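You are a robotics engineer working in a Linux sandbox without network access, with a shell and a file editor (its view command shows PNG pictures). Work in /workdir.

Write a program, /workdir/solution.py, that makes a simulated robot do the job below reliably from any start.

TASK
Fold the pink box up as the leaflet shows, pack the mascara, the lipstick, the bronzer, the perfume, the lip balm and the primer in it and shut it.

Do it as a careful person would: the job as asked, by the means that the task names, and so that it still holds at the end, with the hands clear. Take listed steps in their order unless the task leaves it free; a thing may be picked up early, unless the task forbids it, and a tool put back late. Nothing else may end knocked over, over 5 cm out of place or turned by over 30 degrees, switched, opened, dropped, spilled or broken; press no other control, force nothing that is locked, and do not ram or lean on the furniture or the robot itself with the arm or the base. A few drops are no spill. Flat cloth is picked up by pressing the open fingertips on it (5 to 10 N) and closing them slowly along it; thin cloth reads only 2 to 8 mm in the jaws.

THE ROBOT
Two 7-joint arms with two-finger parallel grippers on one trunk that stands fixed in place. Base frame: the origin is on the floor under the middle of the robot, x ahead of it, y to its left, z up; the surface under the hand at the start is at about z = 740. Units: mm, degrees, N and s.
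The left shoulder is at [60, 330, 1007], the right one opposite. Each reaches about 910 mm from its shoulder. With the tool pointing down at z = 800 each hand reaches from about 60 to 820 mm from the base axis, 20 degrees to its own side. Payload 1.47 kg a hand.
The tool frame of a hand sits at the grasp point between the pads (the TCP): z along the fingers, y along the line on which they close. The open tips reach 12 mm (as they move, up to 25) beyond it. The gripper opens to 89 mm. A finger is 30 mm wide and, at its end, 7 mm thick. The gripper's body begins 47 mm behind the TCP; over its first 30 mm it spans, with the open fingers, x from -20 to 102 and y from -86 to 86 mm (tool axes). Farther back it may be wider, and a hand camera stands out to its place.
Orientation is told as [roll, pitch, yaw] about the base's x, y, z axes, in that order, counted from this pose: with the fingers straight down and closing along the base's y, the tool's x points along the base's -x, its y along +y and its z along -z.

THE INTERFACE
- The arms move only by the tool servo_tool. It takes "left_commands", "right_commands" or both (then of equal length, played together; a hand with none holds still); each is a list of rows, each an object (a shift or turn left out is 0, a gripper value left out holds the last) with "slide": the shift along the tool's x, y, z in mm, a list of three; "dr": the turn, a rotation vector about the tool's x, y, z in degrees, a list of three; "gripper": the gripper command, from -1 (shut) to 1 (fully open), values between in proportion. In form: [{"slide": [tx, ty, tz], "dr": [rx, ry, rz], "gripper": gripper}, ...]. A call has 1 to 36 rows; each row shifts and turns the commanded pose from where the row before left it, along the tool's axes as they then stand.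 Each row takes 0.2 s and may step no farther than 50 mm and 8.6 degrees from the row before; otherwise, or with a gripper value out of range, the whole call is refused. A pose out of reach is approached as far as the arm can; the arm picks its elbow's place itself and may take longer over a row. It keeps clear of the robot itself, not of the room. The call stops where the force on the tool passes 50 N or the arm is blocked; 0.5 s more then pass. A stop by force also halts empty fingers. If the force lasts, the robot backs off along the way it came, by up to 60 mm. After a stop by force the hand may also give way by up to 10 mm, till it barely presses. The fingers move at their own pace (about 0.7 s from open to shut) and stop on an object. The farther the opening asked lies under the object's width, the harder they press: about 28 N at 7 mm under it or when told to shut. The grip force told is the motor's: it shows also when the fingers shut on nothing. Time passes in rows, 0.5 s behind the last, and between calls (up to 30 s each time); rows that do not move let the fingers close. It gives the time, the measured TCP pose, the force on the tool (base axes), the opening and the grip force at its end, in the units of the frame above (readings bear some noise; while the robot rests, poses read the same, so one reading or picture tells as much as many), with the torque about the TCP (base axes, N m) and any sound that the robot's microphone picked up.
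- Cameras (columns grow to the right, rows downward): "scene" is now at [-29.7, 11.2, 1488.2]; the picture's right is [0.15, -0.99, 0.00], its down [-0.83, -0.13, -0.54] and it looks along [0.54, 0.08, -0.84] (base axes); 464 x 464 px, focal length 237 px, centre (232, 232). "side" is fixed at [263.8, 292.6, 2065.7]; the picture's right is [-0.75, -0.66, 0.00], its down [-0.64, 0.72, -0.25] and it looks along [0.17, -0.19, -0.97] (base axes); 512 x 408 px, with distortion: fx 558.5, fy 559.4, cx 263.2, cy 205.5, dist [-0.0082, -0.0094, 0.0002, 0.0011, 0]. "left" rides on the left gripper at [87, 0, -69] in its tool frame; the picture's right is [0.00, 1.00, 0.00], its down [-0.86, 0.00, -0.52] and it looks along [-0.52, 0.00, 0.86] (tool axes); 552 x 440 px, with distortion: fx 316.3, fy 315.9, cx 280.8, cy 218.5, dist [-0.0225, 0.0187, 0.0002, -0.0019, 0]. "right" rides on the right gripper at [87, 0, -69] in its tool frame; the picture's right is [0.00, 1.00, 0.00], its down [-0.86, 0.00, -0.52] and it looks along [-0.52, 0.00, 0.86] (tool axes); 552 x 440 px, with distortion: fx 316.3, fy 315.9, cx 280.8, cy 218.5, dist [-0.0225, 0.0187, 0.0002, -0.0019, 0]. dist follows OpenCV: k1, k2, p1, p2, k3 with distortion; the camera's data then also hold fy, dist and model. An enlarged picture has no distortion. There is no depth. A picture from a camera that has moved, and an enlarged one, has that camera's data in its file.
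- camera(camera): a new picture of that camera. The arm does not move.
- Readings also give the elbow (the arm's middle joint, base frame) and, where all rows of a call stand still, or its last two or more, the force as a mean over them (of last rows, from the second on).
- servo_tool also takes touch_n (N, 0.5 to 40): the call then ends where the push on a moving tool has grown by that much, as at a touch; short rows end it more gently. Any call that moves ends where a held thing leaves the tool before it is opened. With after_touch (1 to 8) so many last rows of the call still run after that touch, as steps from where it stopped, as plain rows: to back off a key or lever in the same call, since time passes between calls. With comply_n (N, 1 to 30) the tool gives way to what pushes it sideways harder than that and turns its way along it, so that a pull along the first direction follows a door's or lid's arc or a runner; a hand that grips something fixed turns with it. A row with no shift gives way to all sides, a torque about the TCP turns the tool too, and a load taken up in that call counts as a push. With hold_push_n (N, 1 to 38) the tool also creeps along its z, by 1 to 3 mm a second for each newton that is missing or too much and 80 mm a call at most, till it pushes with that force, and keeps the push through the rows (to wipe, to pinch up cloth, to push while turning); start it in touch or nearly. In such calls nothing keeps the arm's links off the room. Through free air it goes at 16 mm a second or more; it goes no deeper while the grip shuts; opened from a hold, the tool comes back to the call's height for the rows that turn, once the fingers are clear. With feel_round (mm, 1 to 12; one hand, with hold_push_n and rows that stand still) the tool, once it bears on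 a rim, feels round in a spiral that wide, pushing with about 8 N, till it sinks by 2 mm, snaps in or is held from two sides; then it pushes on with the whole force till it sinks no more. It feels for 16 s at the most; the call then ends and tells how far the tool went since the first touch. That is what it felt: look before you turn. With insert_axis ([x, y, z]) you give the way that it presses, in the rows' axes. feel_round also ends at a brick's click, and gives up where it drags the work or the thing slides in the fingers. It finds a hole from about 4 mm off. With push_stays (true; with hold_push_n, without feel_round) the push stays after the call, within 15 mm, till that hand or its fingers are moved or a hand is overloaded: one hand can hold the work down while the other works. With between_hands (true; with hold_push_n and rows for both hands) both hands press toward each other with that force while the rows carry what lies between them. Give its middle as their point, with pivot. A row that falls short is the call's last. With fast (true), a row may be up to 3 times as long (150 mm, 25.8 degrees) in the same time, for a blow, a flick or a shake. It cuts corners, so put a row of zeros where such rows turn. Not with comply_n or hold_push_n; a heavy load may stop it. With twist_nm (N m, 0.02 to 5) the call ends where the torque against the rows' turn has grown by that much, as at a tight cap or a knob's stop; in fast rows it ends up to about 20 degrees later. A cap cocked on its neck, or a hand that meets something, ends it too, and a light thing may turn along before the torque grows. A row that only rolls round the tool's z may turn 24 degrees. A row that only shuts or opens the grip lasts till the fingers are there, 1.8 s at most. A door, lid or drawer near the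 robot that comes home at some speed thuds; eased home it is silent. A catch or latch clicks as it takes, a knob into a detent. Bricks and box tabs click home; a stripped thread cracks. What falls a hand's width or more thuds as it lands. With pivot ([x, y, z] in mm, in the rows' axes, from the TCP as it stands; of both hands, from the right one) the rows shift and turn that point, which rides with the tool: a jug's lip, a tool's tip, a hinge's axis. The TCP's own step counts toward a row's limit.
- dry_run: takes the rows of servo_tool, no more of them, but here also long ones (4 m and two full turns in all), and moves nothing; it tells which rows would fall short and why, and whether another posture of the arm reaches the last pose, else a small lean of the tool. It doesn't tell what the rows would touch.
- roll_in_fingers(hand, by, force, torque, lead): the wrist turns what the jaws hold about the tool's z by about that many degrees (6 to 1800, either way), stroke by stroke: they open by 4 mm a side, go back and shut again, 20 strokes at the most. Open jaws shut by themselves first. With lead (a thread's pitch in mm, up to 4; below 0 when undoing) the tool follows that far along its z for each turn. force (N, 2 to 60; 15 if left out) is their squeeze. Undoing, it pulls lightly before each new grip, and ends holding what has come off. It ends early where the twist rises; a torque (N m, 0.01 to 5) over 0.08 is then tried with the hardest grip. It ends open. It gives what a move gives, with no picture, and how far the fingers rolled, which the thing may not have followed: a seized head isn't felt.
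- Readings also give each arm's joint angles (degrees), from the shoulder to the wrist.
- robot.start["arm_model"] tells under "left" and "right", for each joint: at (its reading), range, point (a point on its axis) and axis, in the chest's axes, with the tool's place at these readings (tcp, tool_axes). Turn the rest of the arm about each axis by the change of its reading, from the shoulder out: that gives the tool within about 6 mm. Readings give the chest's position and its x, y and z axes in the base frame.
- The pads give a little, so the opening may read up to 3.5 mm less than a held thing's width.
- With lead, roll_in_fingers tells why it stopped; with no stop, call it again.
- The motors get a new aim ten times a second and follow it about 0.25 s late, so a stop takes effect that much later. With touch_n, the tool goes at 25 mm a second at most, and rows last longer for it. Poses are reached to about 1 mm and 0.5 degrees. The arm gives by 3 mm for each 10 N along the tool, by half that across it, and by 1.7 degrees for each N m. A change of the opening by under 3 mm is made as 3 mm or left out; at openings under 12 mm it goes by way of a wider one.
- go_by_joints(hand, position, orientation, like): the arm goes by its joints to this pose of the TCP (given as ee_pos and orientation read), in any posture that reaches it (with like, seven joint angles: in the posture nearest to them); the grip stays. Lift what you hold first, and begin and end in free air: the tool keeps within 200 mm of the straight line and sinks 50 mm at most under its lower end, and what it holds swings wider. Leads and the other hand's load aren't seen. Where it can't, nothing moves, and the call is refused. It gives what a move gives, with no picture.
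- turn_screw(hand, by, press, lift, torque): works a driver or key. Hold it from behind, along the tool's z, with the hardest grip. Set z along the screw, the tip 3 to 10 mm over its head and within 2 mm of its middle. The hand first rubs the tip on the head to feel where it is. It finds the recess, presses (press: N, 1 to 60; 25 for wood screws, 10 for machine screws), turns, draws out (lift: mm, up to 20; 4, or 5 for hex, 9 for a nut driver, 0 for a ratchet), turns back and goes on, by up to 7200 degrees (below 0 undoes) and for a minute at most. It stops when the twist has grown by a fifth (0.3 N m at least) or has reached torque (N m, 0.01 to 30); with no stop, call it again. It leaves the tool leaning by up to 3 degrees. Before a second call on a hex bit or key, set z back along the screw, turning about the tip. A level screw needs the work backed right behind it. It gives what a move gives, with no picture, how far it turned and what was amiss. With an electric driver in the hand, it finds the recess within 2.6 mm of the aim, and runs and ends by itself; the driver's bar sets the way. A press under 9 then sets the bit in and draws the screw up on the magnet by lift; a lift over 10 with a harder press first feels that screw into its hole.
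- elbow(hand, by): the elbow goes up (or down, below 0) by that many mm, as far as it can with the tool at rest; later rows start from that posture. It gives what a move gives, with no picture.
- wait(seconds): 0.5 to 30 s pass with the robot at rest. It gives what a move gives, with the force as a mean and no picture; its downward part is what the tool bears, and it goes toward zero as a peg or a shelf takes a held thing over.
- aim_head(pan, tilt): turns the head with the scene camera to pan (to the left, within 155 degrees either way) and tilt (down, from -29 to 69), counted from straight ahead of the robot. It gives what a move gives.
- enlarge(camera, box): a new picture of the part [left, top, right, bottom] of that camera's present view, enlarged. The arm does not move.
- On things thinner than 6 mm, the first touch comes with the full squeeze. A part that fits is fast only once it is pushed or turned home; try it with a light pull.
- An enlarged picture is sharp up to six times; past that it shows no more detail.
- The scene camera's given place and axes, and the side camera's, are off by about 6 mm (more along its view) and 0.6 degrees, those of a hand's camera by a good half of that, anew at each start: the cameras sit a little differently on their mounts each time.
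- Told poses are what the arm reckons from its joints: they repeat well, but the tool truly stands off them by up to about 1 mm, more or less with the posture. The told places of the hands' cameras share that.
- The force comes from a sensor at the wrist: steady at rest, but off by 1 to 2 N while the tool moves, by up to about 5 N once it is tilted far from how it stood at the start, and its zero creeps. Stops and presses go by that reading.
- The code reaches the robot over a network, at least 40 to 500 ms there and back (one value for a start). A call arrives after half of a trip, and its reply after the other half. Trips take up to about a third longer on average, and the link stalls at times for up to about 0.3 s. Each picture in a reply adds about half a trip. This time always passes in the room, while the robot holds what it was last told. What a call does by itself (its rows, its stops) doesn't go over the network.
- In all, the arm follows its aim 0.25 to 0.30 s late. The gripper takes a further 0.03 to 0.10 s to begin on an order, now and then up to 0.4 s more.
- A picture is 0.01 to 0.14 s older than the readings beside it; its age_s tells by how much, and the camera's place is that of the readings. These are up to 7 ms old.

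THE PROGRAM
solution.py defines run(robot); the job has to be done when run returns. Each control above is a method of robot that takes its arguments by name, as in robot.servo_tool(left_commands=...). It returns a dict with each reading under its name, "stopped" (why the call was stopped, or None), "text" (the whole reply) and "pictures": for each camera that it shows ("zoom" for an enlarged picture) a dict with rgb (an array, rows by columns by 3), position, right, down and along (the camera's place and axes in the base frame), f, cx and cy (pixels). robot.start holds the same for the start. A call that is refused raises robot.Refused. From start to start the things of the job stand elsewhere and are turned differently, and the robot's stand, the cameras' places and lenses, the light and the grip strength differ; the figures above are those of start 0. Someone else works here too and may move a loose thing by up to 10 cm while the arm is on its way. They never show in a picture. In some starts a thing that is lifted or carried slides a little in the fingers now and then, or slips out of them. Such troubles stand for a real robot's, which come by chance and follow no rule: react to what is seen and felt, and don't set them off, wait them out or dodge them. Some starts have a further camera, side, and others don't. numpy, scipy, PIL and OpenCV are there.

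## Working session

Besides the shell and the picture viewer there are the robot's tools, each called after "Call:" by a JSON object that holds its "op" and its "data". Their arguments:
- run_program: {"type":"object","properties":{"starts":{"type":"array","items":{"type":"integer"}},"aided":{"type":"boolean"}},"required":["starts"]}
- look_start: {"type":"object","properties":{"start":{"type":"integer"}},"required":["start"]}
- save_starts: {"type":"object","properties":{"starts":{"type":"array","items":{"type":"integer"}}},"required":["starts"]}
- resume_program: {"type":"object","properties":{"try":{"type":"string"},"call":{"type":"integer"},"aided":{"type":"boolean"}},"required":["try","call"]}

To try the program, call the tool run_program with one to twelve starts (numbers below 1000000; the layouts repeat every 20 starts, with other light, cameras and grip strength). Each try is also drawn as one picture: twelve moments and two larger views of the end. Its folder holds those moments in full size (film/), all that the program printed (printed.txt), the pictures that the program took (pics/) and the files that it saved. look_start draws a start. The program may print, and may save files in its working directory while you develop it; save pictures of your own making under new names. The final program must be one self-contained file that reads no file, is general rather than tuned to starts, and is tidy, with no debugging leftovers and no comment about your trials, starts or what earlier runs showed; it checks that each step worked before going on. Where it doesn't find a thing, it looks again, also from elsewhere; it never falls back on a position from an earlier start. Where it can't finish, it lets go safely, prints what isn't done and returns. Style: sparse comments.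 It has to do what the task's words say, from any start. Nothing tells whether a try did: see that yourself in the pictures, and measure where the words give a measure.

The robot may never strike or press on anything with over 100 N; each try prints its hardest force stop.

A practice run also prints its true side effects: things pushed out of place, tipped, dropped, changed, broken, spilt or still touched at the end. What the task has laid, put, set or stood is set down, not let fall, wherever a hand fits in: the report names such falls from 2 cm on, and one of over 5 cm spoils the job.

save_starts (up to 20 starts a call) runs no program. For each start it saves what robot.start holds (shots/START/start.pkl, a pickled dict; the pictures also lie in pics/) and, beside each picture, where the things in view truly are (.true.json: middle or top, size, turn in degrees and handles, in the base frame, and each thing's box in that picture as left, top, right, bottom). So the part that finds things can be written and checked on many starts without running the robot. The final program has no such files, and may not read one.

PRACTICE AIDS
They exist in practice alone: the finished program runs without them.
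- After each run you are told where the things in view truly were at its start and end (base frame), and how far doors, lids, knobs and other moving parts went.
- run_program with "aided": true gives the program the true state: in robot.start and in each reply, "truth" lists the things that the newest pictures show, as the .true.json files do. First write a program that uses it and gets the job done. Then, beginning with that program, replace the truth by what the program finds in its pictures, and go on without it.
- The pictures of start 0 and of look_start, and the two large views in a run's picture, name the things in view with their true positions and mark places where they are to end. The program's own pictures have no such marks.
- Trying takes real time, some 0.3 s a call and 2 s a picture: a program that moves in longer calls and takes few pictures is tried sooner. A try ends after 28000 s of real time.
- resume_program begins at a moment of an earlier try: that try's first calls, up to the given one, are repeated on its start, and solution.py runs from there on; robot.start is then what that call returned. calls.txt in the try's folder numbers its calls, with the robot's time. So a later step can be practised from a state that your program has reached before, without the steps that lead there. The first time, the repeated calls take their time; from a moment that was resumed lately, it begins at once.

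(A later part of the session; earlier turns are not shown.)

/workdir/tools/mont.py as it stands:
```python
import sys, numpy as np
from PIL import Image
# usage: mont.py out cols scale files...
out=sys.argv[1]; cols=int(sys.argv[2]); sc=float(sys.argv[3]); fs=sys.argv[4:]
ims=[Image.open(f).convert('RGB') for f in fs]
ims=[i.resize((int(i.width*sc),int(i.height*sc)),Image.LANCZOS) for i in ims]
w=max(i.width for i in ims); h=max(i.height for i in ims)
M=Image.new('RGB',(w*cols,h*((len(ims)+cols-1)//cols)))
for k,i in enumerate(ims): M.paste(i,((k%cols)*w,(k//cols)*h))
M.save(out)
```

```bash
cd /workdir && ls runs/060_start0/pics | head -14 | tr '\n' ' '; python3 tools/mont.py pics/m.png 3 0.9 $(ls runs/060_start0/pics/00[345]*.png) $(ls runs/060_start12/pics/00[345]*.png)
```

```text
000_left.json 000_left.png 000_right.json 000_right.png 000_scene.json 000_scene.png 000_side.json 000_side.png 004_zoom.json 004_zoom.png 005_left.json 005_left.png 006_right.json 006_right.png 
```

View /workdir/pics/m.png

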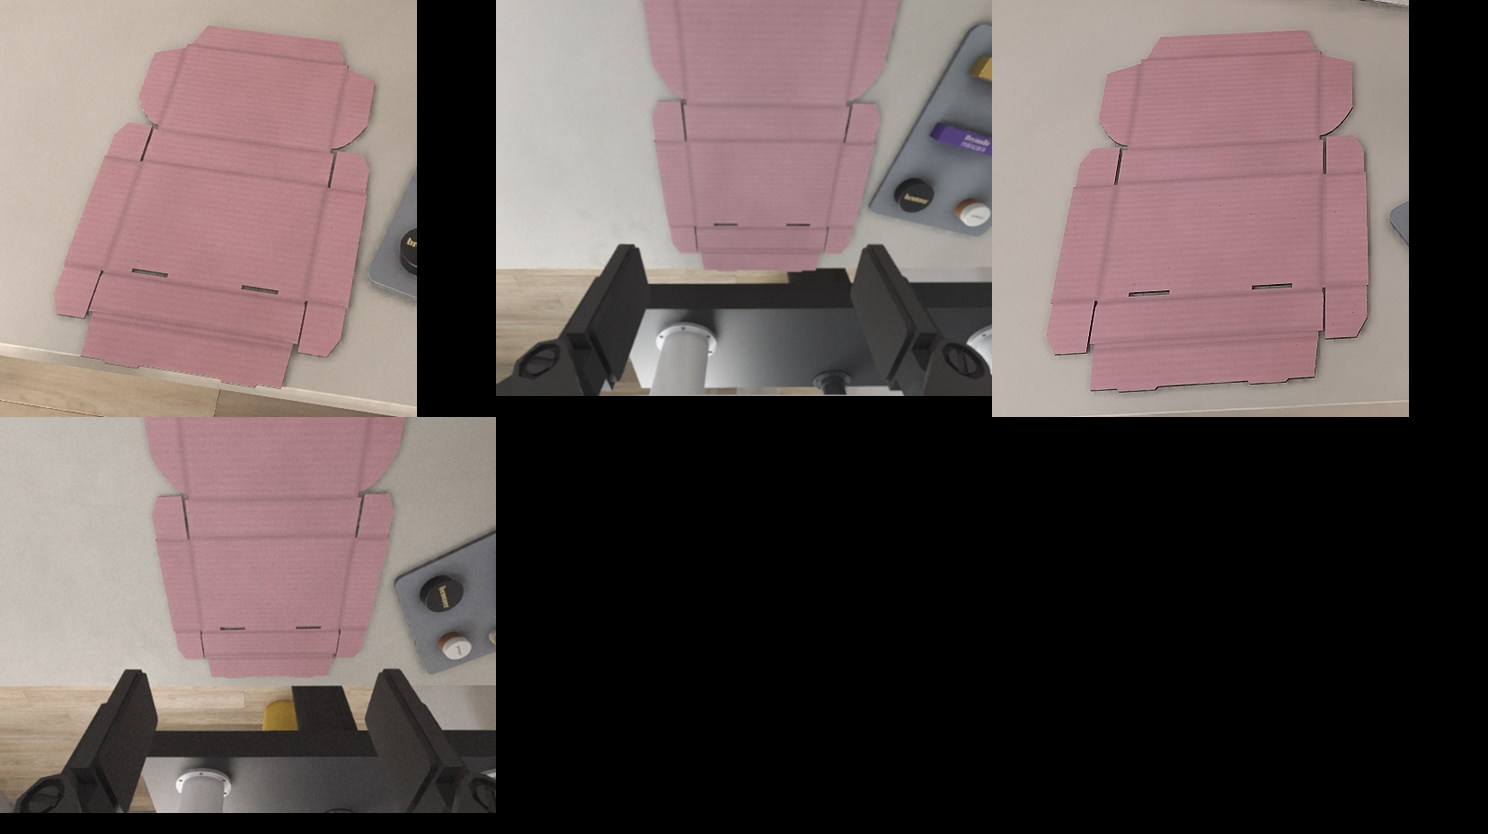

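```bash
cd /workdir && wc -l dev/*.py tools/*.py && cat dev/core.py && cat tools/mk.py
```

```text
   210 dev/core.py
    61 dev/dbg.py
    11 dev/e1.py
    28 dev/e10.py
    13 dev/e11.py
    35 dev/e12.py
    23 dev/e13.py
    72 dev/e14.py
   106 dev/e15.py
    14 dev/e2.py
    26 dev/e3.py
    18 dev/e4.py
     7 dev/e5.py
     5 dev/e6.py
    17 dev/e7.py
    13 dev/e8.py
    42 dev/e9.py
   494 dev/fold.py
   493 dev/fold_x.py
    89 dev/lib0.py
    18 dev/main.py
    53 dev/things.py
   284 dev/vision.py
    13 tools/mk.py
    10 tools/mont.py
    15 tools/ov.py
    27 tools/rect.py
    17 tools/t1.py
    27 tools/t2.py
    11 tools/t3.py
    18 tools/t4.py
    27 tools/t5.py
    12 tools/t6.py
    18 tools/t7.py
    12 tools/t8.py
    26 tools/t9.py
    15 tools/top.py
    34 tools/vis.py
  2414 total
import re
from functools import partial

import numpy as np
import cv2
from scipy.spatial.transform import Rotation

TABLE = 740.0
CARD = 3.0
OPEN = 89.0
R_DOWN = np.diag([-1.0, 1.0, -1.0])
UP = np.array([0.0, 0.0, 1.0])


class Failed(Exception):
    pass


def vec(*a):
    return np.array(a, float)


def sin(deg):
    return np.sin(np.radians(deg))


def cos(deg):
    return np.cos(np.radians(deg))


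def norm(a):
    return float(np.linalg.norm(a))


def wrap(deg):
    return (deg + 180.0) % 360.0 - 180.0


def turn(rotvec):
    return Rotation.from_rotvec(rotvec, degrees=True).as_matrix()


def spin(deg):
    return turn([0.0, 0.0, deg])


def reach(width):
    """How far the fingertips stand beyond the TCP at this opening."""
    return np.sqrt(56.7 ** 2 - ((width - 17.0) / 2) ** 2) - 31.6


class Pose:
    """TCP position, unwrapped yaw, the lean of the hand's top (degrees along x, y) and the opening."""

    def __init__(self, p, yaw, lean=(0, 0), width=0.0):
        self.p, self.yaw, self.lean, self.width = np.array(p, float), float(yaw), np.array(lean[:2], float), float(width)

    @property
    def axes(self):
        return turn([-self.lean[1], self.lean[0], 0.0]) @ spin(self.yaw) @ R_DOWN

    def tip(self, side=0):
        return self.p + self.axes @ vec(0, side * self.width / 2, reach(self.width))

    def shifted(self, d):
        return Pose(self.p + d, self.yaw, self.lean, self.width)

    def opened(self, width):
        return Pose(self.p, self.yaw, self.lean, width)

    def toward(self, other, t):
        return Pose(self.p + t * (other.p - self.p), self.yaw + t * (other.yaw - self.yaw),
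                    self.lean + t * (other.lean - self.lean), other.width)


class Hand:
    def __init__(self, cell, name):
        self.cell, self.name = cell, name
        self.sign = 1 if name == "left" else -1
        self.shoulder = vec(60, 330 * self.sign)
        self.zero = np.zeros(3)
        self.aim = Pose((0, 0, 0), 0, width=OPEN)
        self.sync()

    def read(self, what):
        return self.cell.state[f"{self.name}_{what}"]

    @property
    def pose(self):
        p = np.array(self.read("ee_pos"), float)
        R = Rotation.from_euler("xyz", self.read("orientation"), degrees=True).as_matrix()
        top = R[:, 2]
        lean = top[:2] / max(norm(top[:2]), 1e-9) * np.degrees(np.arccos(np.clip(top[2], -1, 1)))
        flat = turn([-lean[1], lean[0], 0.0]).T @ R
        yaw = np.degrees(np.arctan2(flat[1, 0], flat[0, 0]))
        return Pose(p, self.aim.yaw + wrap(yaw - self.aim.yaw), lean, self.read("grip_width"))

    @property
    def force(self):
        return np.array(self.read("wrist_force"), float) - self.zero

    def tare(self):
        self.zero = np.array(self.read("wrist_force"), float)

    def sync(self):
        self.aim = self.pose.opened(self.aim.width)

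    def split(self, way, step):
        out, last = [], self.aim
        for goal in way:
            angle = abs(goal.yaw - last.yaw) + norm(goal.lean - last.lean)
            n = int(max(1, np.ceil(norm(goal.p - last.p) / step - 1e-6), np.ceil(angle / 8.4)))
            out += [last.toward(goal, (i + 1) / n) for i in range(n)]
            last = goal
        return out

    def rows(self, poses):
        out, last = [], self.aim
        for q in poses:
            R = last.axes
            out.append({"slide": (R.T @ (q.p - last.p)).tolist(),
                        "dr": Rotation.from_matrix(R.T @ q.axes).as_rotvec(degrees=True).tolist(),
                        "gripper": float(np.clip(q.width / 44.5 - 1, -1, 1))})
            last = q
        return out

    def move(self, *way, step=40.0, **options):
        return self.cell.play({self: self.split(way, step)}, **options)

    def shift(self, d, **options):
        return self.move(self.aim.shifted(d), **options)

    def press(self, d, force, most, first=0.0, stiffness=2.0):
        """Go along d, by the given way at most, till the steady push there is about the force."""
        gone, step = 0.0, first
        while True:
            if step:
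                self.shift(step * d, step=2.5)
                gone += step
            missing = force + self.force @ d
            if missing < 1.0:
                return True
            step = min(most - gone, 4.0, max(missing / stiffness, 2.0 if missing > force - 1.0 else 0.0))
            if step < 0.2:
                return False

    def unwind(self, p):
        """Go by the joints to a posture with the elbow out and the wrist in the middle of its turn."""
        like = (49, -9, -20, 117, -3, 72, 30) if self.sign > 0 else (20, -22, -2, 127, -1, 75, 18)
        self.cell.state = self.cell.robot.go_by_joints(hand=self.name, position=list(p), orientation=[0, 0, 180], like=list(like))
        self.aim.yaw = self.sign * 180.0
        self.sync()


class Cell:
    def __init__(self, robot):
        self.robot, self.state, self.clicks = robot, robot.start, 0
        self.left, self.right = Hand(self, "left"), Hand(self, "right")

    def play(self, plan, carrying=False, **options):
        """Run the hands through their lists of poses; gives the reason of a stop, if any."""
        count, first = max(len(poses) for poses in plan.values()), 0
        while first < count:
            last = min(first + 36, count)
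            part = {hand: (poses + [poses[-1]] * count)[first:last] for hand, poses in plan.items()}
            self.state = self.robot.servo_tool(**{f"{hand.name}_commands": hand.rows(poses) for hand, poses in part.items()}, **options)
            stopped, text = self.state["stopped"], self.state["text"]
            short = "out of reach" in text
            self.clicks += sum(line.count("click") for line in text.splitlines() if line.startswith("heard"))
            note(self)  #D
            for hand in (self.left, self.right):
                if hand in part:
                    hand.aim = part[hand][-1]
                if stopped or short or hand not in part or "hold_push_n" in options:
                    hand.sync()
            if short and not stopped:
                raise Failed("a pose is out of reach")
            if stopped and (carrying or "held thing" not in stopped):
                return stopped
            if stopped:
                row = re.search(r"in row (\d+)", text)
                done = first + (int(row.group(1)) - 1 if row else last - first - 1)
                plan = {hand: hand.split(poses[min(done, len(poses) - 1):][:1], 10.0) + poses[done + 1:] for hand, poses in plan.items()}
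                count, last = max(len(poses) for poses in plan.values()), 0
            first = last
        return None


class Frame:
    """The box's frame: u from its front to its lid, v to the left, z above the table."""

    def __init__(self, x, y, yaw):
        self.origin, self.yaw = vec(x, y, TABLE), float(yaw)

    def toward(self, other, t):
        return Frame(*(self.origin + t * (other.origin - self.origin))[:2], self.yaw + t * (other.yaw - self.yaw))

    def way(self, d):
        return spin(self.yaw) @ vec(*d, *[0] * (3 - len(d)))

    def world(self, q):
        return self.origin + self.way(q)

    def local(self, p):
        return spin(-self.yaw) @ (p - self.origin)

    def pose(self, q, yaw, width=0.0, side=0, lean=(0, 0)):
        """The pose with the end of one pad's inner face (side +-1), or the middle of both (0), at q."""
        pose = Pose((0, 0, 0), yaw + self.yaw, self.way(lean), width)
        return pose.shifted(self.world(q) - pose.tip(side))
#!/usr/bin/env python3
"""mk.py [final] [state=path] [last=N] [peek=0] [rescue=0]"""
import sys, re, base64, py_compile
o=dict(a.split('=') if '=' in a else (a,'1') for a in sys.argv[1:])
rd=lambda n: open(f'/workdir/dev/{o.get(n,n)}.py').read()
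if 'final' in o:
    s=''.join(rd(n) for n in ('core','vision','things','fold','main'))
    s=''.join(l for l in s.splitlines(True) if not l.rstrip().endswith('#D'))
else:
    st='None'
    if 'state' in o: st="__import__('pickle').loads(__import__('base64').b64decode(%r))"%base64.b64encode(open(o['state'],'rb').read())
    s=rd('core')+f"\nSTATE={st}\nLAST={o.get('last',99)}\nPEEK={o.get('peek',1)}\nRESCUE={o.get('rescue',1)}\n"+''.join(rd(n) for n in ('dbg','vision','things','fold','main'))
open('/workdir/solution.py','w').write(s); py_compile.compile('/workdir/solution.py',doraise=True)
```

```bash
cd /workdir && cat dev/fold.py
```

```text
SAFE = 110.0
FACE, PAD = 15.5, 6.5
PITCH = 14.0
SIDES = {1: "left", -1: "right"}
WORLD = Frame(0, 0, 0)


class Job:
    def __init__(self, robot):
        self.cell, self.eyes = Cell(robot), Eyes(robot)
        self.left, self.right = self.cell.left, self.cell.right
        self.hands = {1: self.left, -1: self.right}
        self.board, self.items = things()
        self.box, self.nearest = None, None
        self.expected, self.seen = dict.fromkeys(CREASES, (0.0, 0.4)), dict.fromkeys(CREASES, 0.0)
        self.holder, self.anchor, self.held = None, None, None

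    # Looking

    @property
    def shape(self):
        return vec(*self.box.origin[:2], self.box.yaw, *[angle for angle, _ in self.expected.values()])

    def expect(self, name, angle, play=7.0):
        self.expected[name] = angle, play

    def look(self, learn=False):
        shape = self.shape
        points = np.vstack([outline @ R.T + t for _, outline, R, t in faces(shape, UP)])
        views = [self.eyes.zoom(np.vstack([points - 20, points + 20])), self.eyes.view("left"), self.eyes.view("right")]
        fitted, doubt, agreed = self.eyes.fit(views, shape, [play for _, play in self.expected.values()], learn=learn)
        fitted = judge(self, views, fitted, doubt, agreed)  #D
        self.box, self.seen = Frame(*fitted[:3]), dict(zip(CREASES, fitted[3:]))
        if self.holder:
            self.anchor = self.holder.pose
        return views

    def check(self, name, least):
        self.look()
        if self.seen[name] < least:
            raise Failed(f"the {name} stands at {self.seen[name]:.0f} degrees only")

    def survey(self):
        flat = vec(490, 150, 0, *[0] * len(CREASES))
        shape, _, _ = self.eyes.fit(self.eyes.first, self.eyes.search(self.eyes.first, flat, 200, range(-60, 61, 4)),
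                                    [0.4] * len(CREASES), learn=True)
        self.box = Frame(*shape[:3])
        self.find_board(self.eyes.first)
        self.left.unwind((min(self.box.origin[0] + 110, 640), self.box.origin[1] + 20, TABLE + 280))
        self.right.unwind(self.lookout(self.board.at).p)
        self.find_board(self.look(learn=True))
        self.nearest = min((outline @ R.T + t)[:, 0].min() for _, outline, R, t in faces(self.shape, UP))
        log('nearest', self.nearest)  #D

    def lookout(self, at):
        return Pose((min(at[0] + 60, 630), at[1], TABLE + 280), -180, width=OPEN)

    def find_board(self, views):
        score, self.board.at = max((self.board.find(view, vec(500, -120), 0, 200) for view in views), key=lambda found: found[0])
        log('board', round(score, 2), self.board.at)  #D

    # Moving and holding

    def travel(self, hand, goal, height=SAFE):
        """Up, across and down to the goal, with the fingertips over the given height on the way."""
        hand.sync()
        def over(pose):
            return pose.shifted(UP * max(0.0, TABLE + height - pose.tip()[2]))
        way = [over(hand.aim)] * 2 if hand.aim.tip()[2] < TABLE + height - 1 else []
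        way.append(over(goal))
        guard = goal.shifted(UP * max(0.0, TABLE + min(height, 65) - goal.tip()[2]))
        if hand.move(*way, way[-1], guard, guard):
            raise Failed(f"the {hand.name} hand met something on its way")
        hand.sync()
        if norm(hand.aim.p - guard.p) > 1.5:
            hand.move(guard, guard)
        hand.tare()
        if norm(guard.p - goal.p) > 0.5 and hand.move(goal, step=5.0, touch_n=5):
            show(self, hand, 'came down')  #D
            raise Failed(f"the {hand.name} hand came down on something")

    def lean(self, hand, u, v):
        """The lean toward the robot that brings the place within the hand's reach."""
        return vec(-max(0.0, norm(self.box.world((u, v))[:2] - hand.shoulder) - 678) / 3.6, 0)

    def stand_by(self, hand, u, yaw, height=SAFE):
        v = hand.sign * 205
        self.travel(hand, self.box.pose((u, v, 130), yaw, lean=self.lean(hand, u + 20, v)), height)

    def hold(self, hand, u, v, yaw, lean=(0, 0), level=CARD, other=None):
        """Pin the box to the table, with the other hand standing by as told."""
        if self.held == (hand, u, v):
            return
        self.let_go()
        self.stand_by(self.hands[-hand.sign], *other)
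        self.travel(hand, self.box.pose((u, v, level + 7), yaw, lean=lean))
        self.bear_down(hand, u, v, 32.0)

    def hold_wall(self):
        """Pinch the right side upright and pin the bottom beside it."""
        hand, u, v = self.right, 10, -101
        if self.held == (hand, u, v):
            return
        self.let_go()
        self.stand_by(self.left, 0, 270)
        def astride(out, width):
            return self.box.pose((u, v - out, CARD + 7), -180, width)
        self.travel(hand, astride(13, 60))
        hand.move(astride(9, 44), astride(5, 28), astride(2, 16), *[astride(0, 0)] * 3)
        show(self, hand, 'pinched')  #D
        if hand.read("grip_width") < 1:
            raise Failed("the right side is not between the fingers")
        self.expect("right side", 89, 2)
        self.bear_down(hand, u, v, 30.0)

    def bear_down(self, hand, u, v, force):
        if not hand.press(-UP, 4.0, 14.0, 8.5, 3.3):
            raise Failed("there is nothing to hold down")
        self.holder, self.anchor, self.held = hand, hand.pose, (hand, u, v)
        axis = hand.aim.axes.T @ -UP
        self.cell.play({hand: [hand.aim] * 4}, hold_push_n=force, push_stays=True, insert_axis=axis.tolist(), comply_n=2)
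        self.follow()
        self.look(learn=self.expected["front"][0] == 0)
        show(self, hand, 'hold')  #D
        if norm(self.box.local(hand.pose.tip())[:2] - (u, v)) > 12:
            raise Failed("the box has moved")

    def follow(self):
        """The box slides on the table before it slides under the holding fingers."""
        if self.holder:
            now = self.holder.pose
            at = self.box.local(self.anchor.tip())
            self.box.yaw += now.yaw - self.anchor.yaw
            self.box.origin[:2] += (now.tip() - self.box.world(at))[:2]
            self.anchor = now

    def ease(self):
        hand = self.holder
        hand.sync()
        for _ in range(4):
            if hand.force[2] < 4:
                break
            hand.shift(hand.force[2] / 3.5 * UP, step=3.0)
        self.follow()
        self.holder, self.held = None, None

    def let_go(self):
        hand = self.holder
        if hand:
            if hand.read("grip_width") > 1:
                self.ease()
                hand.move(*[hand.aim.opened(26)] * 4)
            self.holder, self.held = None, None
            hand.sync()
            hand.move(hand.aim.shifted(12 * UP), hand.aim.shifted(18 * UP), hand.aim.shifted(30 * UP), step=6.0)

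    def slide(self, goal):
        """Drag the flat blank with a hand on each of its sides."""
        def on(frame, hand, z):
            return frame.pose((0, hand.sign * 120, z), hand.sign * 180)
        level = {}
        for hand in self.hands.values():
            self.travel(hand, on(self.box, hand, CARD + 7), 65)
        for hand in self.hands.values():
            if not hand.press(-UP, 4.0, 14.0, 8.5, 3.3):
                raise Failed("the blank is not there")
            level[hand] = hand.pose.tip()[2] - TABLE - 3.5
        n = int(1 + (norm(goal.origin - self.box.origin) + 2.2 * abs(goal.yaw - self.box.yaw)) // 9)
        way = [self.box.toward(goal, t) for t in (0, 0, *np.linspace(0, 1.1, n + 1))]
        self.cell.play({hand: [on(frame, hand, level[hand]) for frame in way] for hand in level})
        self.cell.play({hand: [on(way[-1], hand, z) for z in (3, 8, 30, 70, 110)] for hand in level})
        self.box = self.box.toward(goal, 0.92)

    def drag(self, goal):
        """Take the box along by its right side."""
        hand = self.right
        self.hold_wall()
        self.ease()
        at, yaw = self.box.local(hand.aim.tip()), hand.aim.yaw - self.box.yaw
        hand.move(goal.pose(at + UP, yaw), step=10.0)
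        hand.move(*[hand.aim.opened(26)] * 4)
        hand.shift(30 * UP, step=10.0)
        self.box = goal

    # Folding

    def lay_out(self):
        """Bring the blank square to the robot, clear of the board and within both hands' reach."""
        goal = Frame(455, max(222.0, (self.board.at[:2] + self.board.outline(self.board.at[2]))[:, 1].max() + 185), 0)
        for _ in range(5):
            miss = self.box.origin - goal.origin
            if abs(miss[0]) < 6 and -3 < miss[1] < 8 and abs(self.box.yaw) < 2.5:
                return
            self.slide(goal)
            self.look(learn=True)
        raise Failed("the blank does not follow the hands")

    def raise_edge(self, hand, hinge, out, length, yaw, squeeze=12.0, lean=(0, 0)):
        """Raise a flat panel to 45 degrees by friction on its cut edge. Gives the poses for the fingers' leading corner."""
        hinge, out = vec(*hinge, 0), vec(*out, 0)
        def corner(r, z):
            return self.box.pose(hinge + out * (r + FACE) + z * UP, yaw, lean=lean)
        for attempt in range(4):
            self.follow()
            self.travel(hand, corner(length + 6, 7), SAFE if attempt == 0 else 60)
            hand.press(-UP, 2.0, 9.0, 7.0, 3.3)
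            show(self, hand, 'table')  #D
            inward = -self.box.way(out)
            hand.shift(9 * inward, step=2.5)
            for _ in range(8):
                missing = squeeze * (1 + 0.15 * attempt) + hand.force @ inward + 0.7 * max(0.0, hand.force[2])
                if missing < 1.5:
                    break
                hand.shift(min(4.0, missing / 2.2) * inward + np.clip((hand.force[2] - 3.0) / 5.0, -0.4, 1.0) * UP, step=2.0)
            self.follow()
            felt = (self.box.local(hand.pose.tip()) - hinge) @ out - FACE - length
            show(self, hand, 'edge felt %.1f' % felt)  #D
            if abs(felt) < 7:
                give = hand.aim.p - corner(length + felt, 0).p
                hand.move(*[corner(felt + length * cos(a), length * sin(a)).shifted(give) for a in np.linspace(0, 45, 6 + int(length / 6))[1:]])
                show(self, hand, 'lifted')  #D
                if norm(hand.force) > 1.8:
                    return lambda r, z, slack=0.0: corner(r + felt, z).shifted(give * slack)
            hand.shift(10 * UP - 10 * inward, step=5.0)
        raise Failed("a panel would not come up")

    def crease(self, hand, hinge, out, length, yaw, angle, squeeze=12.0, lean=(0, 0)):
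        """Raise a flat panel and bend it over to the angle, as it springs back by half."""
        corner = self.raise_edge(hand, hinge, out, length, yaw, squeeze, lean)
        def behind(a):
            r = np.interp(a, [50, 90, 135, 160], [length, length - 12, length - 12, length - 4])
            return corner(r * cos(a) + CARD / 2 * sin(a), r * sin(a) + CARD / 2 * (1 - cos(a)), np.interp(a, [50, 90], [1, 0]))
        hand.move(*[behind(a) for a in (*range(50, angle + 1, 5), angle)], step=8.0)
        show(self, hand, 'over')  #D
        hand.move(*[behind(a) for a in np.linspace(angle, 90, 7)[1:]], corner(length, length - 8), corner(length + 5, 60), step=8.0)

    def hold_bottom(self, s):
        self.hold(self.hands[s], 0, s * 70, s * 270, other=(0, -s * 270))

    def fold_side(self, s):
        self.hold_bottom(-s)
        self.crease(self.hands[s], (0, s * 101), (0, s), 43.0, s * 270, 150)
        self.expect(f"{SIDES[s]} side", 73)
        self.check(f"{SIDES[s]} side", 58)

    def fold_ear(self, s, end):
        if s > 0:
            self.hold_wall()
        else:
            self.hold_bottom(1)
        hand, hinge, name = self.hands[s], vec(end * 68.7, s * 104, 11), f"{SIDES[s]} {'back' if end > 0 else 'front'} ear"
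        def finger(a, gap=0.0):
            along, normal = vec(end * cos(a), -s * sin(a), 0), vec(end * sin(a), s * cos(a), 0)
            size = max(FACE * abs(normal[1]) + PAD * abs(normal[0]), 8 * abs(normal[1]) + 13 * abs(normal[0]))
            return self.box.pose(hinge + np.interp(a, [0, 90], [30, 36]) * along + (CARD / 2 + size + gap) * normal, s * 270)
        self.follow()
        self.travel(hand, finger(-10, 22), 75)
        hand.move(*[finger(a) for a in np.linspace(-10, 180, 20)], step=10.0)
        show(self, hand, 'ear')  #D
        hand.move(*[finger(a) for a in np.linspace(180, 75, 7)[1:]], finger(75).shifted(64 * UP), step=16.0)
        self.expect(name, 89)
        self.check(name, 72)

    def fold_front(self):
        self.hold_wall()
        self.raise_front()
        self.roll_front()
        self.lock_front()

    def raise_front(self):
        hand = self.left
        corner = self.raise_edge(hand, (-72, -40), (-1, 0), 89.0, 180, 11.5)
        def lift(a):
            z = np.interp(a, [45, 65], [89, 74]) * sin(a) + CARD / 2 * (1 - cos(a))
            return corner(89 * cos(a) + CARD / 2, z, np.interp(a, [45, 65], [1, 0]))
        hand.move(*[lift(a) for a in (50, 55, 60, 65)], step=8.0)
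        show(self, hand, 'up')  #D
        hand.move(corner(60, 52), corner(85, 30), corner(100, 22), step=12.0)
        self.follow()
        for name, angle in (("front", 12), ("top", 18), ("inner", 1)):
            self.expect(name, angle)
        self.look()

    def roll_front(self):
        """One finger rolls the strip over the ears while the other keeps the left side upright."""
        hand, width = self.left, 86.0
        def fingers(u, z, v_outer, z_outer):
            return self.box.pose((u, v_outer, z_outer), 180, width, -1, (0, np.degrees(np.arcsin((z - z_outer) / width))))
        self.travel(hand, fingers(-188, 14, 128, 10), 60)
        for stage in ([(-163, 16, 128, 10), (-148, 38, 128, 20), (-128, 58, 128, 28), (-105, 69, 128, 32), (-80, 73, 126, 34)],
                      [(-74, 73, 112, 34), (-68, 72, 100, 33)],
                      [(-60, 70, 100, 32), (-50, 68, 100, 30)],
                      [(-40, 63, 100, 28), (-30, 55, 100, 25)],
                      [(-24, 47, 100, 22), (-21, 41, 100, 20)],
                      [(-22, 34, 100, 18), (-24, 28, 100, 16)],
                      [(-28, 21, 100, 14), (-33, 16, 100, 12)],
                      [(-39, 12, 100, 11), (-45, 10, 100, 10)],
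                      [(-50, 10, 100, 10), (-55, 10, 100, 10)]):
            stopped = hand.move(*[fingers(*q) for q in stage], step=6.0)
            self.follow()
            show(self, hand, 'roll %d' % stage[-1][0], 1); peek(self, 'roll', 'left')  #D
            if stopped or hand.force[2] > 25:
                raise Failed("the front strip does not roll over")
        hand.press(self.box.way((-0.98, 0, -0.2)), 15.0, 30.0)
        show(self, hand, 'pushed', 1); peek(self, 'pushed', 'left')  #D
        hand.sync()
        hand.move(hand.aim.shifted(self.box.way((10, 6, 0))), hand.aim.shifted(self.box.way((16, 8, 10))), step=5.0)
        hand.shift(60 * UP, step=12.0)
        for name, angle, play in (("front", 90, 2), ("top", 71, 7), ("inner", 108, 7), ("left side", 89, 2)):
            self.expect(name, angle, play)
        self.follow()
        self.look()

    def lock_front(self):
        hand, self.cell.clicks = self.left, 0
        self.travel(hand, self.box.pose((-68.5, 55, 54), 180), 70)
        hand.press(-UP, 30.0, 22.0, 6.0, 3.3)
        show(self, hand, 'top')  #D
        hand.shift(25 * UP, step=6.0)
        if self.cell.clicks < 2:
            raise Failed("the tabs did not click home")
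        for name, angle in (("front", 89), ("top", 86), ("inner", 94)):
            self.expect(name, angle, 2)

    def draw_near(self):
        """Bring the lid within reach, with the box's front no nearer than the blank's lay."""
        self.stand_by(self.left, 100, 270)
        goal = Frame(np.clip(self.nearest + 78, 400, 455), self.box.origin[1], 0)
        if norm(goal.origin - self.box.origin) > 6 or abs(self.box.yaw) > 3:
            self.drag(goal)

    def fold_wing(self, s):
        hand, holder = self.hands[s], self.hands[-s]
        self.hold(holder, 190, -s * 68, -s * 270, self.lean(holder, 190, -s * 68), other=(190, s * 270))
        self.crease(hand, (190, s * 97), (0, s), 33.0, s * 270, 180, lean=self.lean(hand, 190, s * 80))
        self.expect(f"{SIDES[s]} wing", 90)
        self.check(f"{SIDES[s]} wing", 72)

    def fold_flap(self):
        """The flap is bent to a right angle only: its spring against the front wall keeps the lid shut."""
        self.hold(self.right, 170, 0, 0, (-20, -12), CARD + 5, other=(280, 180))
        self.crease(self.left, (247.5, 5), (1, 0), 33.0, 180, 95, 19.0, self.lean(self.left, 300, 5))
        self.expect("flap", 45)
        self.check("flap", 30)

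    def fold_back(self):
        """Lead the lid up by its flap, drawn taut so that the back wall bends and not the lid's own crease."""
        hand = self.left
        self.hold(self.right, -15, -30, 0, (-15, -20), CARD + 7, other=(240, 270))
        def pinch(a, taut=2.0, width=0.0):
            flap, r = np.clip(a + 46, 90, 126), 175.5 + taut
            return self.box.pose((71.5 + r * cos(a) + 6 * cos(flap), 50, CARD / 2 + r * sin(a) + 6 * sin(flap)), 270, width, lean=(90 - flap, 0))
        def astride(width):
            return self.box.pose((247 - min(8, width / 2), 50, 7.5), 270, width, -1)
        self.travel(hand, astride(50), 60)
        hand.move(astride(36), astride(24), astride(14), *[pinch(0, 0)] * 3)
        show(self, hand, 'pinched')  #D
        if hand.read("grip_width") < 1:
            raise Failed("the flap is not between the fingers")
        for first in range(3, 97, 24):
            hand.move(*[pinch(a) for a in range(first, first + 24, 3)])
            self.follow()
            show(self, hand, 'arc')  #D
        peek(self, 'arc', 'right')  #D
        hand.move(*[pinch(a, 0) for a in range(90, 40, -5)])
        hand.move(*[pinch(45, 0, 26)] * 3)
        hand.shift(45 * UP, step=12.0)
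        self.expect("back", 36, 10)
        self.expect("lid", 0, 3)
        self.let_go()
        self.stand_by(hand, 0, 270, 190)
        self.check("back", 20)

    # Packing

    def level(self, at):
        """The height of what lies under this place."""
        for frame, half, level in ((self.box, (71, 101), CARD), (Frame(*self.board.at), (125, 100), self.board.height)):
            if (abs(frame.local(vec(*at[:2], 0))[:2]) < half).all():
                return level
        return 0.0

    def find_items(self, items):
        self.travel(self.right, self.lookout(self.board.at))
        views = self.look()
        self.find_board(views[2:])
        for item in items:
            score, item.at = item.find(views[2], self.board.at, self.board.height, 220)
            told(self, item, score, item.at, 'survey')  #D

    def grip_yaw(self, item):
        """The turn of the hand that gives the fingers the most room beside the other things."""
        if not item.disc:
            return -150 + wrap(2 * (item.at[2] - 90 * (item.length < 50) + 150)) / 2
        others = [other.at[:2] + other.outline(other.at[2]) for other in self.items if other is not item]
        others = np.vstack([ring + t * (np.roll(ring, 1, 0) - ring) for ring in others for t in np.arange(0, 1, 0.1)]) - item.at[:2]
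        def room(yaw):
            return min(12.0, np.max(abs(others @ spin(yaw)[:2, :2]) - (FACE, item.width / 2 + 26), 1).min()) - abs(yaw + 130) / 50
        return max(range(-240, -59, 10), key=room)

    def pack(self, item):
        hand, width = self.right, item.length if item.length < 50 else item.width
        def grasp(z):
            yaw = self.grip_yaw(item)
            return WORLD.pose((*item.at[:2], z), yaw, width, lean=(PITCH * cos(yaw), PITCH * sin(yaw))).opened(width + 26)
        def over_box(u, v, z, opening):
            return self.box.pose((u, v, z), -90, width, lean=(0, -PITCH)).opened(opening)
        level = self.level(item.at)
        self.travel(hand, grasp(95), 85)
        score, item.at = item.find(self.eyes.view("right"), item.at, level, 30)
        told(self, item, score, item.at, 'hover')  #D
        self.travel(hand, grasp(level + 7), 65)
        hand.move(*[hand.aim.opened(width - 9)] * 2)
        log(item.name, 'grip', hand.read('grip_width'), hand.read('gripper_force'))  #D
        lifted = hand.aim.shifted(55 * UP)
        stopped = hand.move(lifted, lifted, over_box(-5, -170, 70, width - 9), *[over_box(*item.slot, 70, width - 9)] * 2,
                            over_box(*item.slot, 62, width - 9), step=25.0, carrying=True)
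        hand.tare()
        stopped = hand.move(over_box(*item.slot, CARD + 3, width - 9), step=5.0, touch_n=3, carrying=True)
        show(self, hand, 'down')  #D
        hand.move(*[hand.aim.opened(width + 7)] * 2)
        hand.move(hand.aim.shifted(20 * UP), *[over_box(*item.slot, 95, width + 7)] * 2, step=15.0)
        score, item.at = item.find(self.eyes.view("right"), self.box.world(item.slot), CARD, 30)
        told(self, item, score, item.at, 'placed %s' % (self.box.local(vec(*item.at[:2], 0))[:2] - item.slot))  #D
        hand.move(over_box(-5, -170, 95, width + 7))

    # Shutting

    def shut(self):
        left, right = self.left, self.right
        def on_lid(back, lid, r, off=1.5):
            return vec(71.6, 1.5) + 43 * vec(cos(back), sin(back)) + r * vec(cos(back + lid), sin(back + lid)) \
                + off * vec(sin(back + lid), -cos(back + lid))
        def finger(u, z, yaw=192, lean=0):
            size = FACE * abs(cos(yaw)) + PAD * abs(sin(yaw))
            return self.box.pose((u + size * cos(lean), 0, z - size * sin(lean)), yaw, 86, -1, (lean, 0))
        def straddle(slope, back=75.0):
            drop = (8.5 + 1.5 * sin(slope)) * cos(slope) - (back - 72) * sin(slope)
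            return self.box.pose((back, 0, 37), 270, 86, 1, (slope + np.degrees(np.arcsin(drop / 86)), 0))
        def bumper(u):
            return self.box.pose((u - FACE * cos(28), 0, 11), 0, 80, lean=(-28, 0))
        def horn(u, z):
            return self.box.pose((u - FACE * cos(22), -10, z - FACE * sin(22)), 0, lean=(-22, 0))
        def on_flap(flap, off=1.5):
            a = 160 + flap
            return on_lid(90, 70, 133, 0) + 23 * vec(cos(a), sin(a)) + off * vec(sin(a), -cos(a))

        self.travel(right, bumper(-95), 90)
        self.look()
        right.move(bumper(-75), step=6.0)
        back, lid = self.seen["back"], self.seen["lid"]
        u, z = on_lid(back, lid, 116)
        self.travel(left, finger(max(u, on_lid(back, lid, 133)[0]) + 28, z), 190)
        left.tare()
        way = [(a, lid + (12 - lid) * (a - back) / (90 - back), 116) for a in np.linspace(back, 90, 7)]
        left.move(*[finger(*on_lid(*q)) for q in way + [(90, 25, 116), (90, 34, 114), (90, 45, 110), (90, 53, 104)]], step=10.0)
        show(self, left, 'lid', -1); peek(self, 'lid', 'right')  #D
        right.move(bumper(-90), bumper(-115).shifted(30 * UP).opened(0), step=12.0)
        left.move(finger(*on_lid(90, 59, 101), 205, 5), finger(*on_lid(90, 63, 97), 235, 10), finger(*on_lid(90, 67, 88), 270, 20),
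                  straddle(22, 79), straddle(20), step=6.0)
        show(self, left, 'straddle', 1); peek(self, 'straddle', 'right')  #D
        right.move(horn(-110, 95), horn(*on_flap(46, 12)), step=15.0)
        right.tare()
        right.move(*[horn(*on_flap(a)) for a in range(47, 96, 6)], step=5.0)
        for _ in range(3):
            span = self.box.local(left.pose.tip(1))[0] - self.box.local(right.pose.tip() - FACE * right.pose.axes[:, 0])[0]
            if abs(span - 132.5) < 0.6:
                break
            right.shift(self.box.way((min(1.2 * (span - 132.5), 6), 0)), step=3.0)
        show(self, right, 'in %.1f' % span); peek(self, 'in', 'right')  #D
        self.cell.play({left: [straddle(20 - 1.5 * i) for i in range(1, 7)], right: [right.aim.shifted(-2.5 * i * UP) for i in range(1, 7)]})
        left.move(straddle(8), step=3.0)
        show(self, left, 'down', 1); peek(self, 'down', 'right')  #D
        right.move(right.aim.shifted(self.box.way((-12, 0, 4))), right.aim.shifted(self.box.way((-50, 0, 25))), step=6.0)
        left.move(straddle(4, 76), *[straddle(0, 76)] * 3, step=3.0)
        show(self, left, 'shut', 1)  #D
        left.move(left.aim.shifted(self.box.way((2, 0, 12))), step=3.0)
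        left.shift(90 * UP)
        for name, angle in (("back", 88), ("lid", 92), ("flap", 87)):
            self.expect(name, angle, 4)
        self.check("lid", 84)

    def steps(self):
        return [("finding the box", self.survey), ("laying the blank out", self.lay_out),
                *[(f"the {SIDES[s]} side", partial(self.fold_side, s)) for s in (1, -1)],
                *[(f"a {SIDES[s]} ear", partial(self.fold_ear, s, end)) for s, end in ((-1, -1), (-1, 1), (1, 1), (1, -1))],
                ("the front wall", self.fold_front), ("drawing the box near", self.draw_near),
                *[(f"the {SIDES[s]} wing", partial(self.fold_wing, s)) for s in (1, -1)],
                ("the flap", self.fold_flap), ("the back wall", self.fold_back),
                ("finding the things", partial(self.find_items, self.items)),
                *[(f"packing the {item.name}", partial(self.pack, item)) for item in self.items],
                ("shutting the lid", self.shut)]
```

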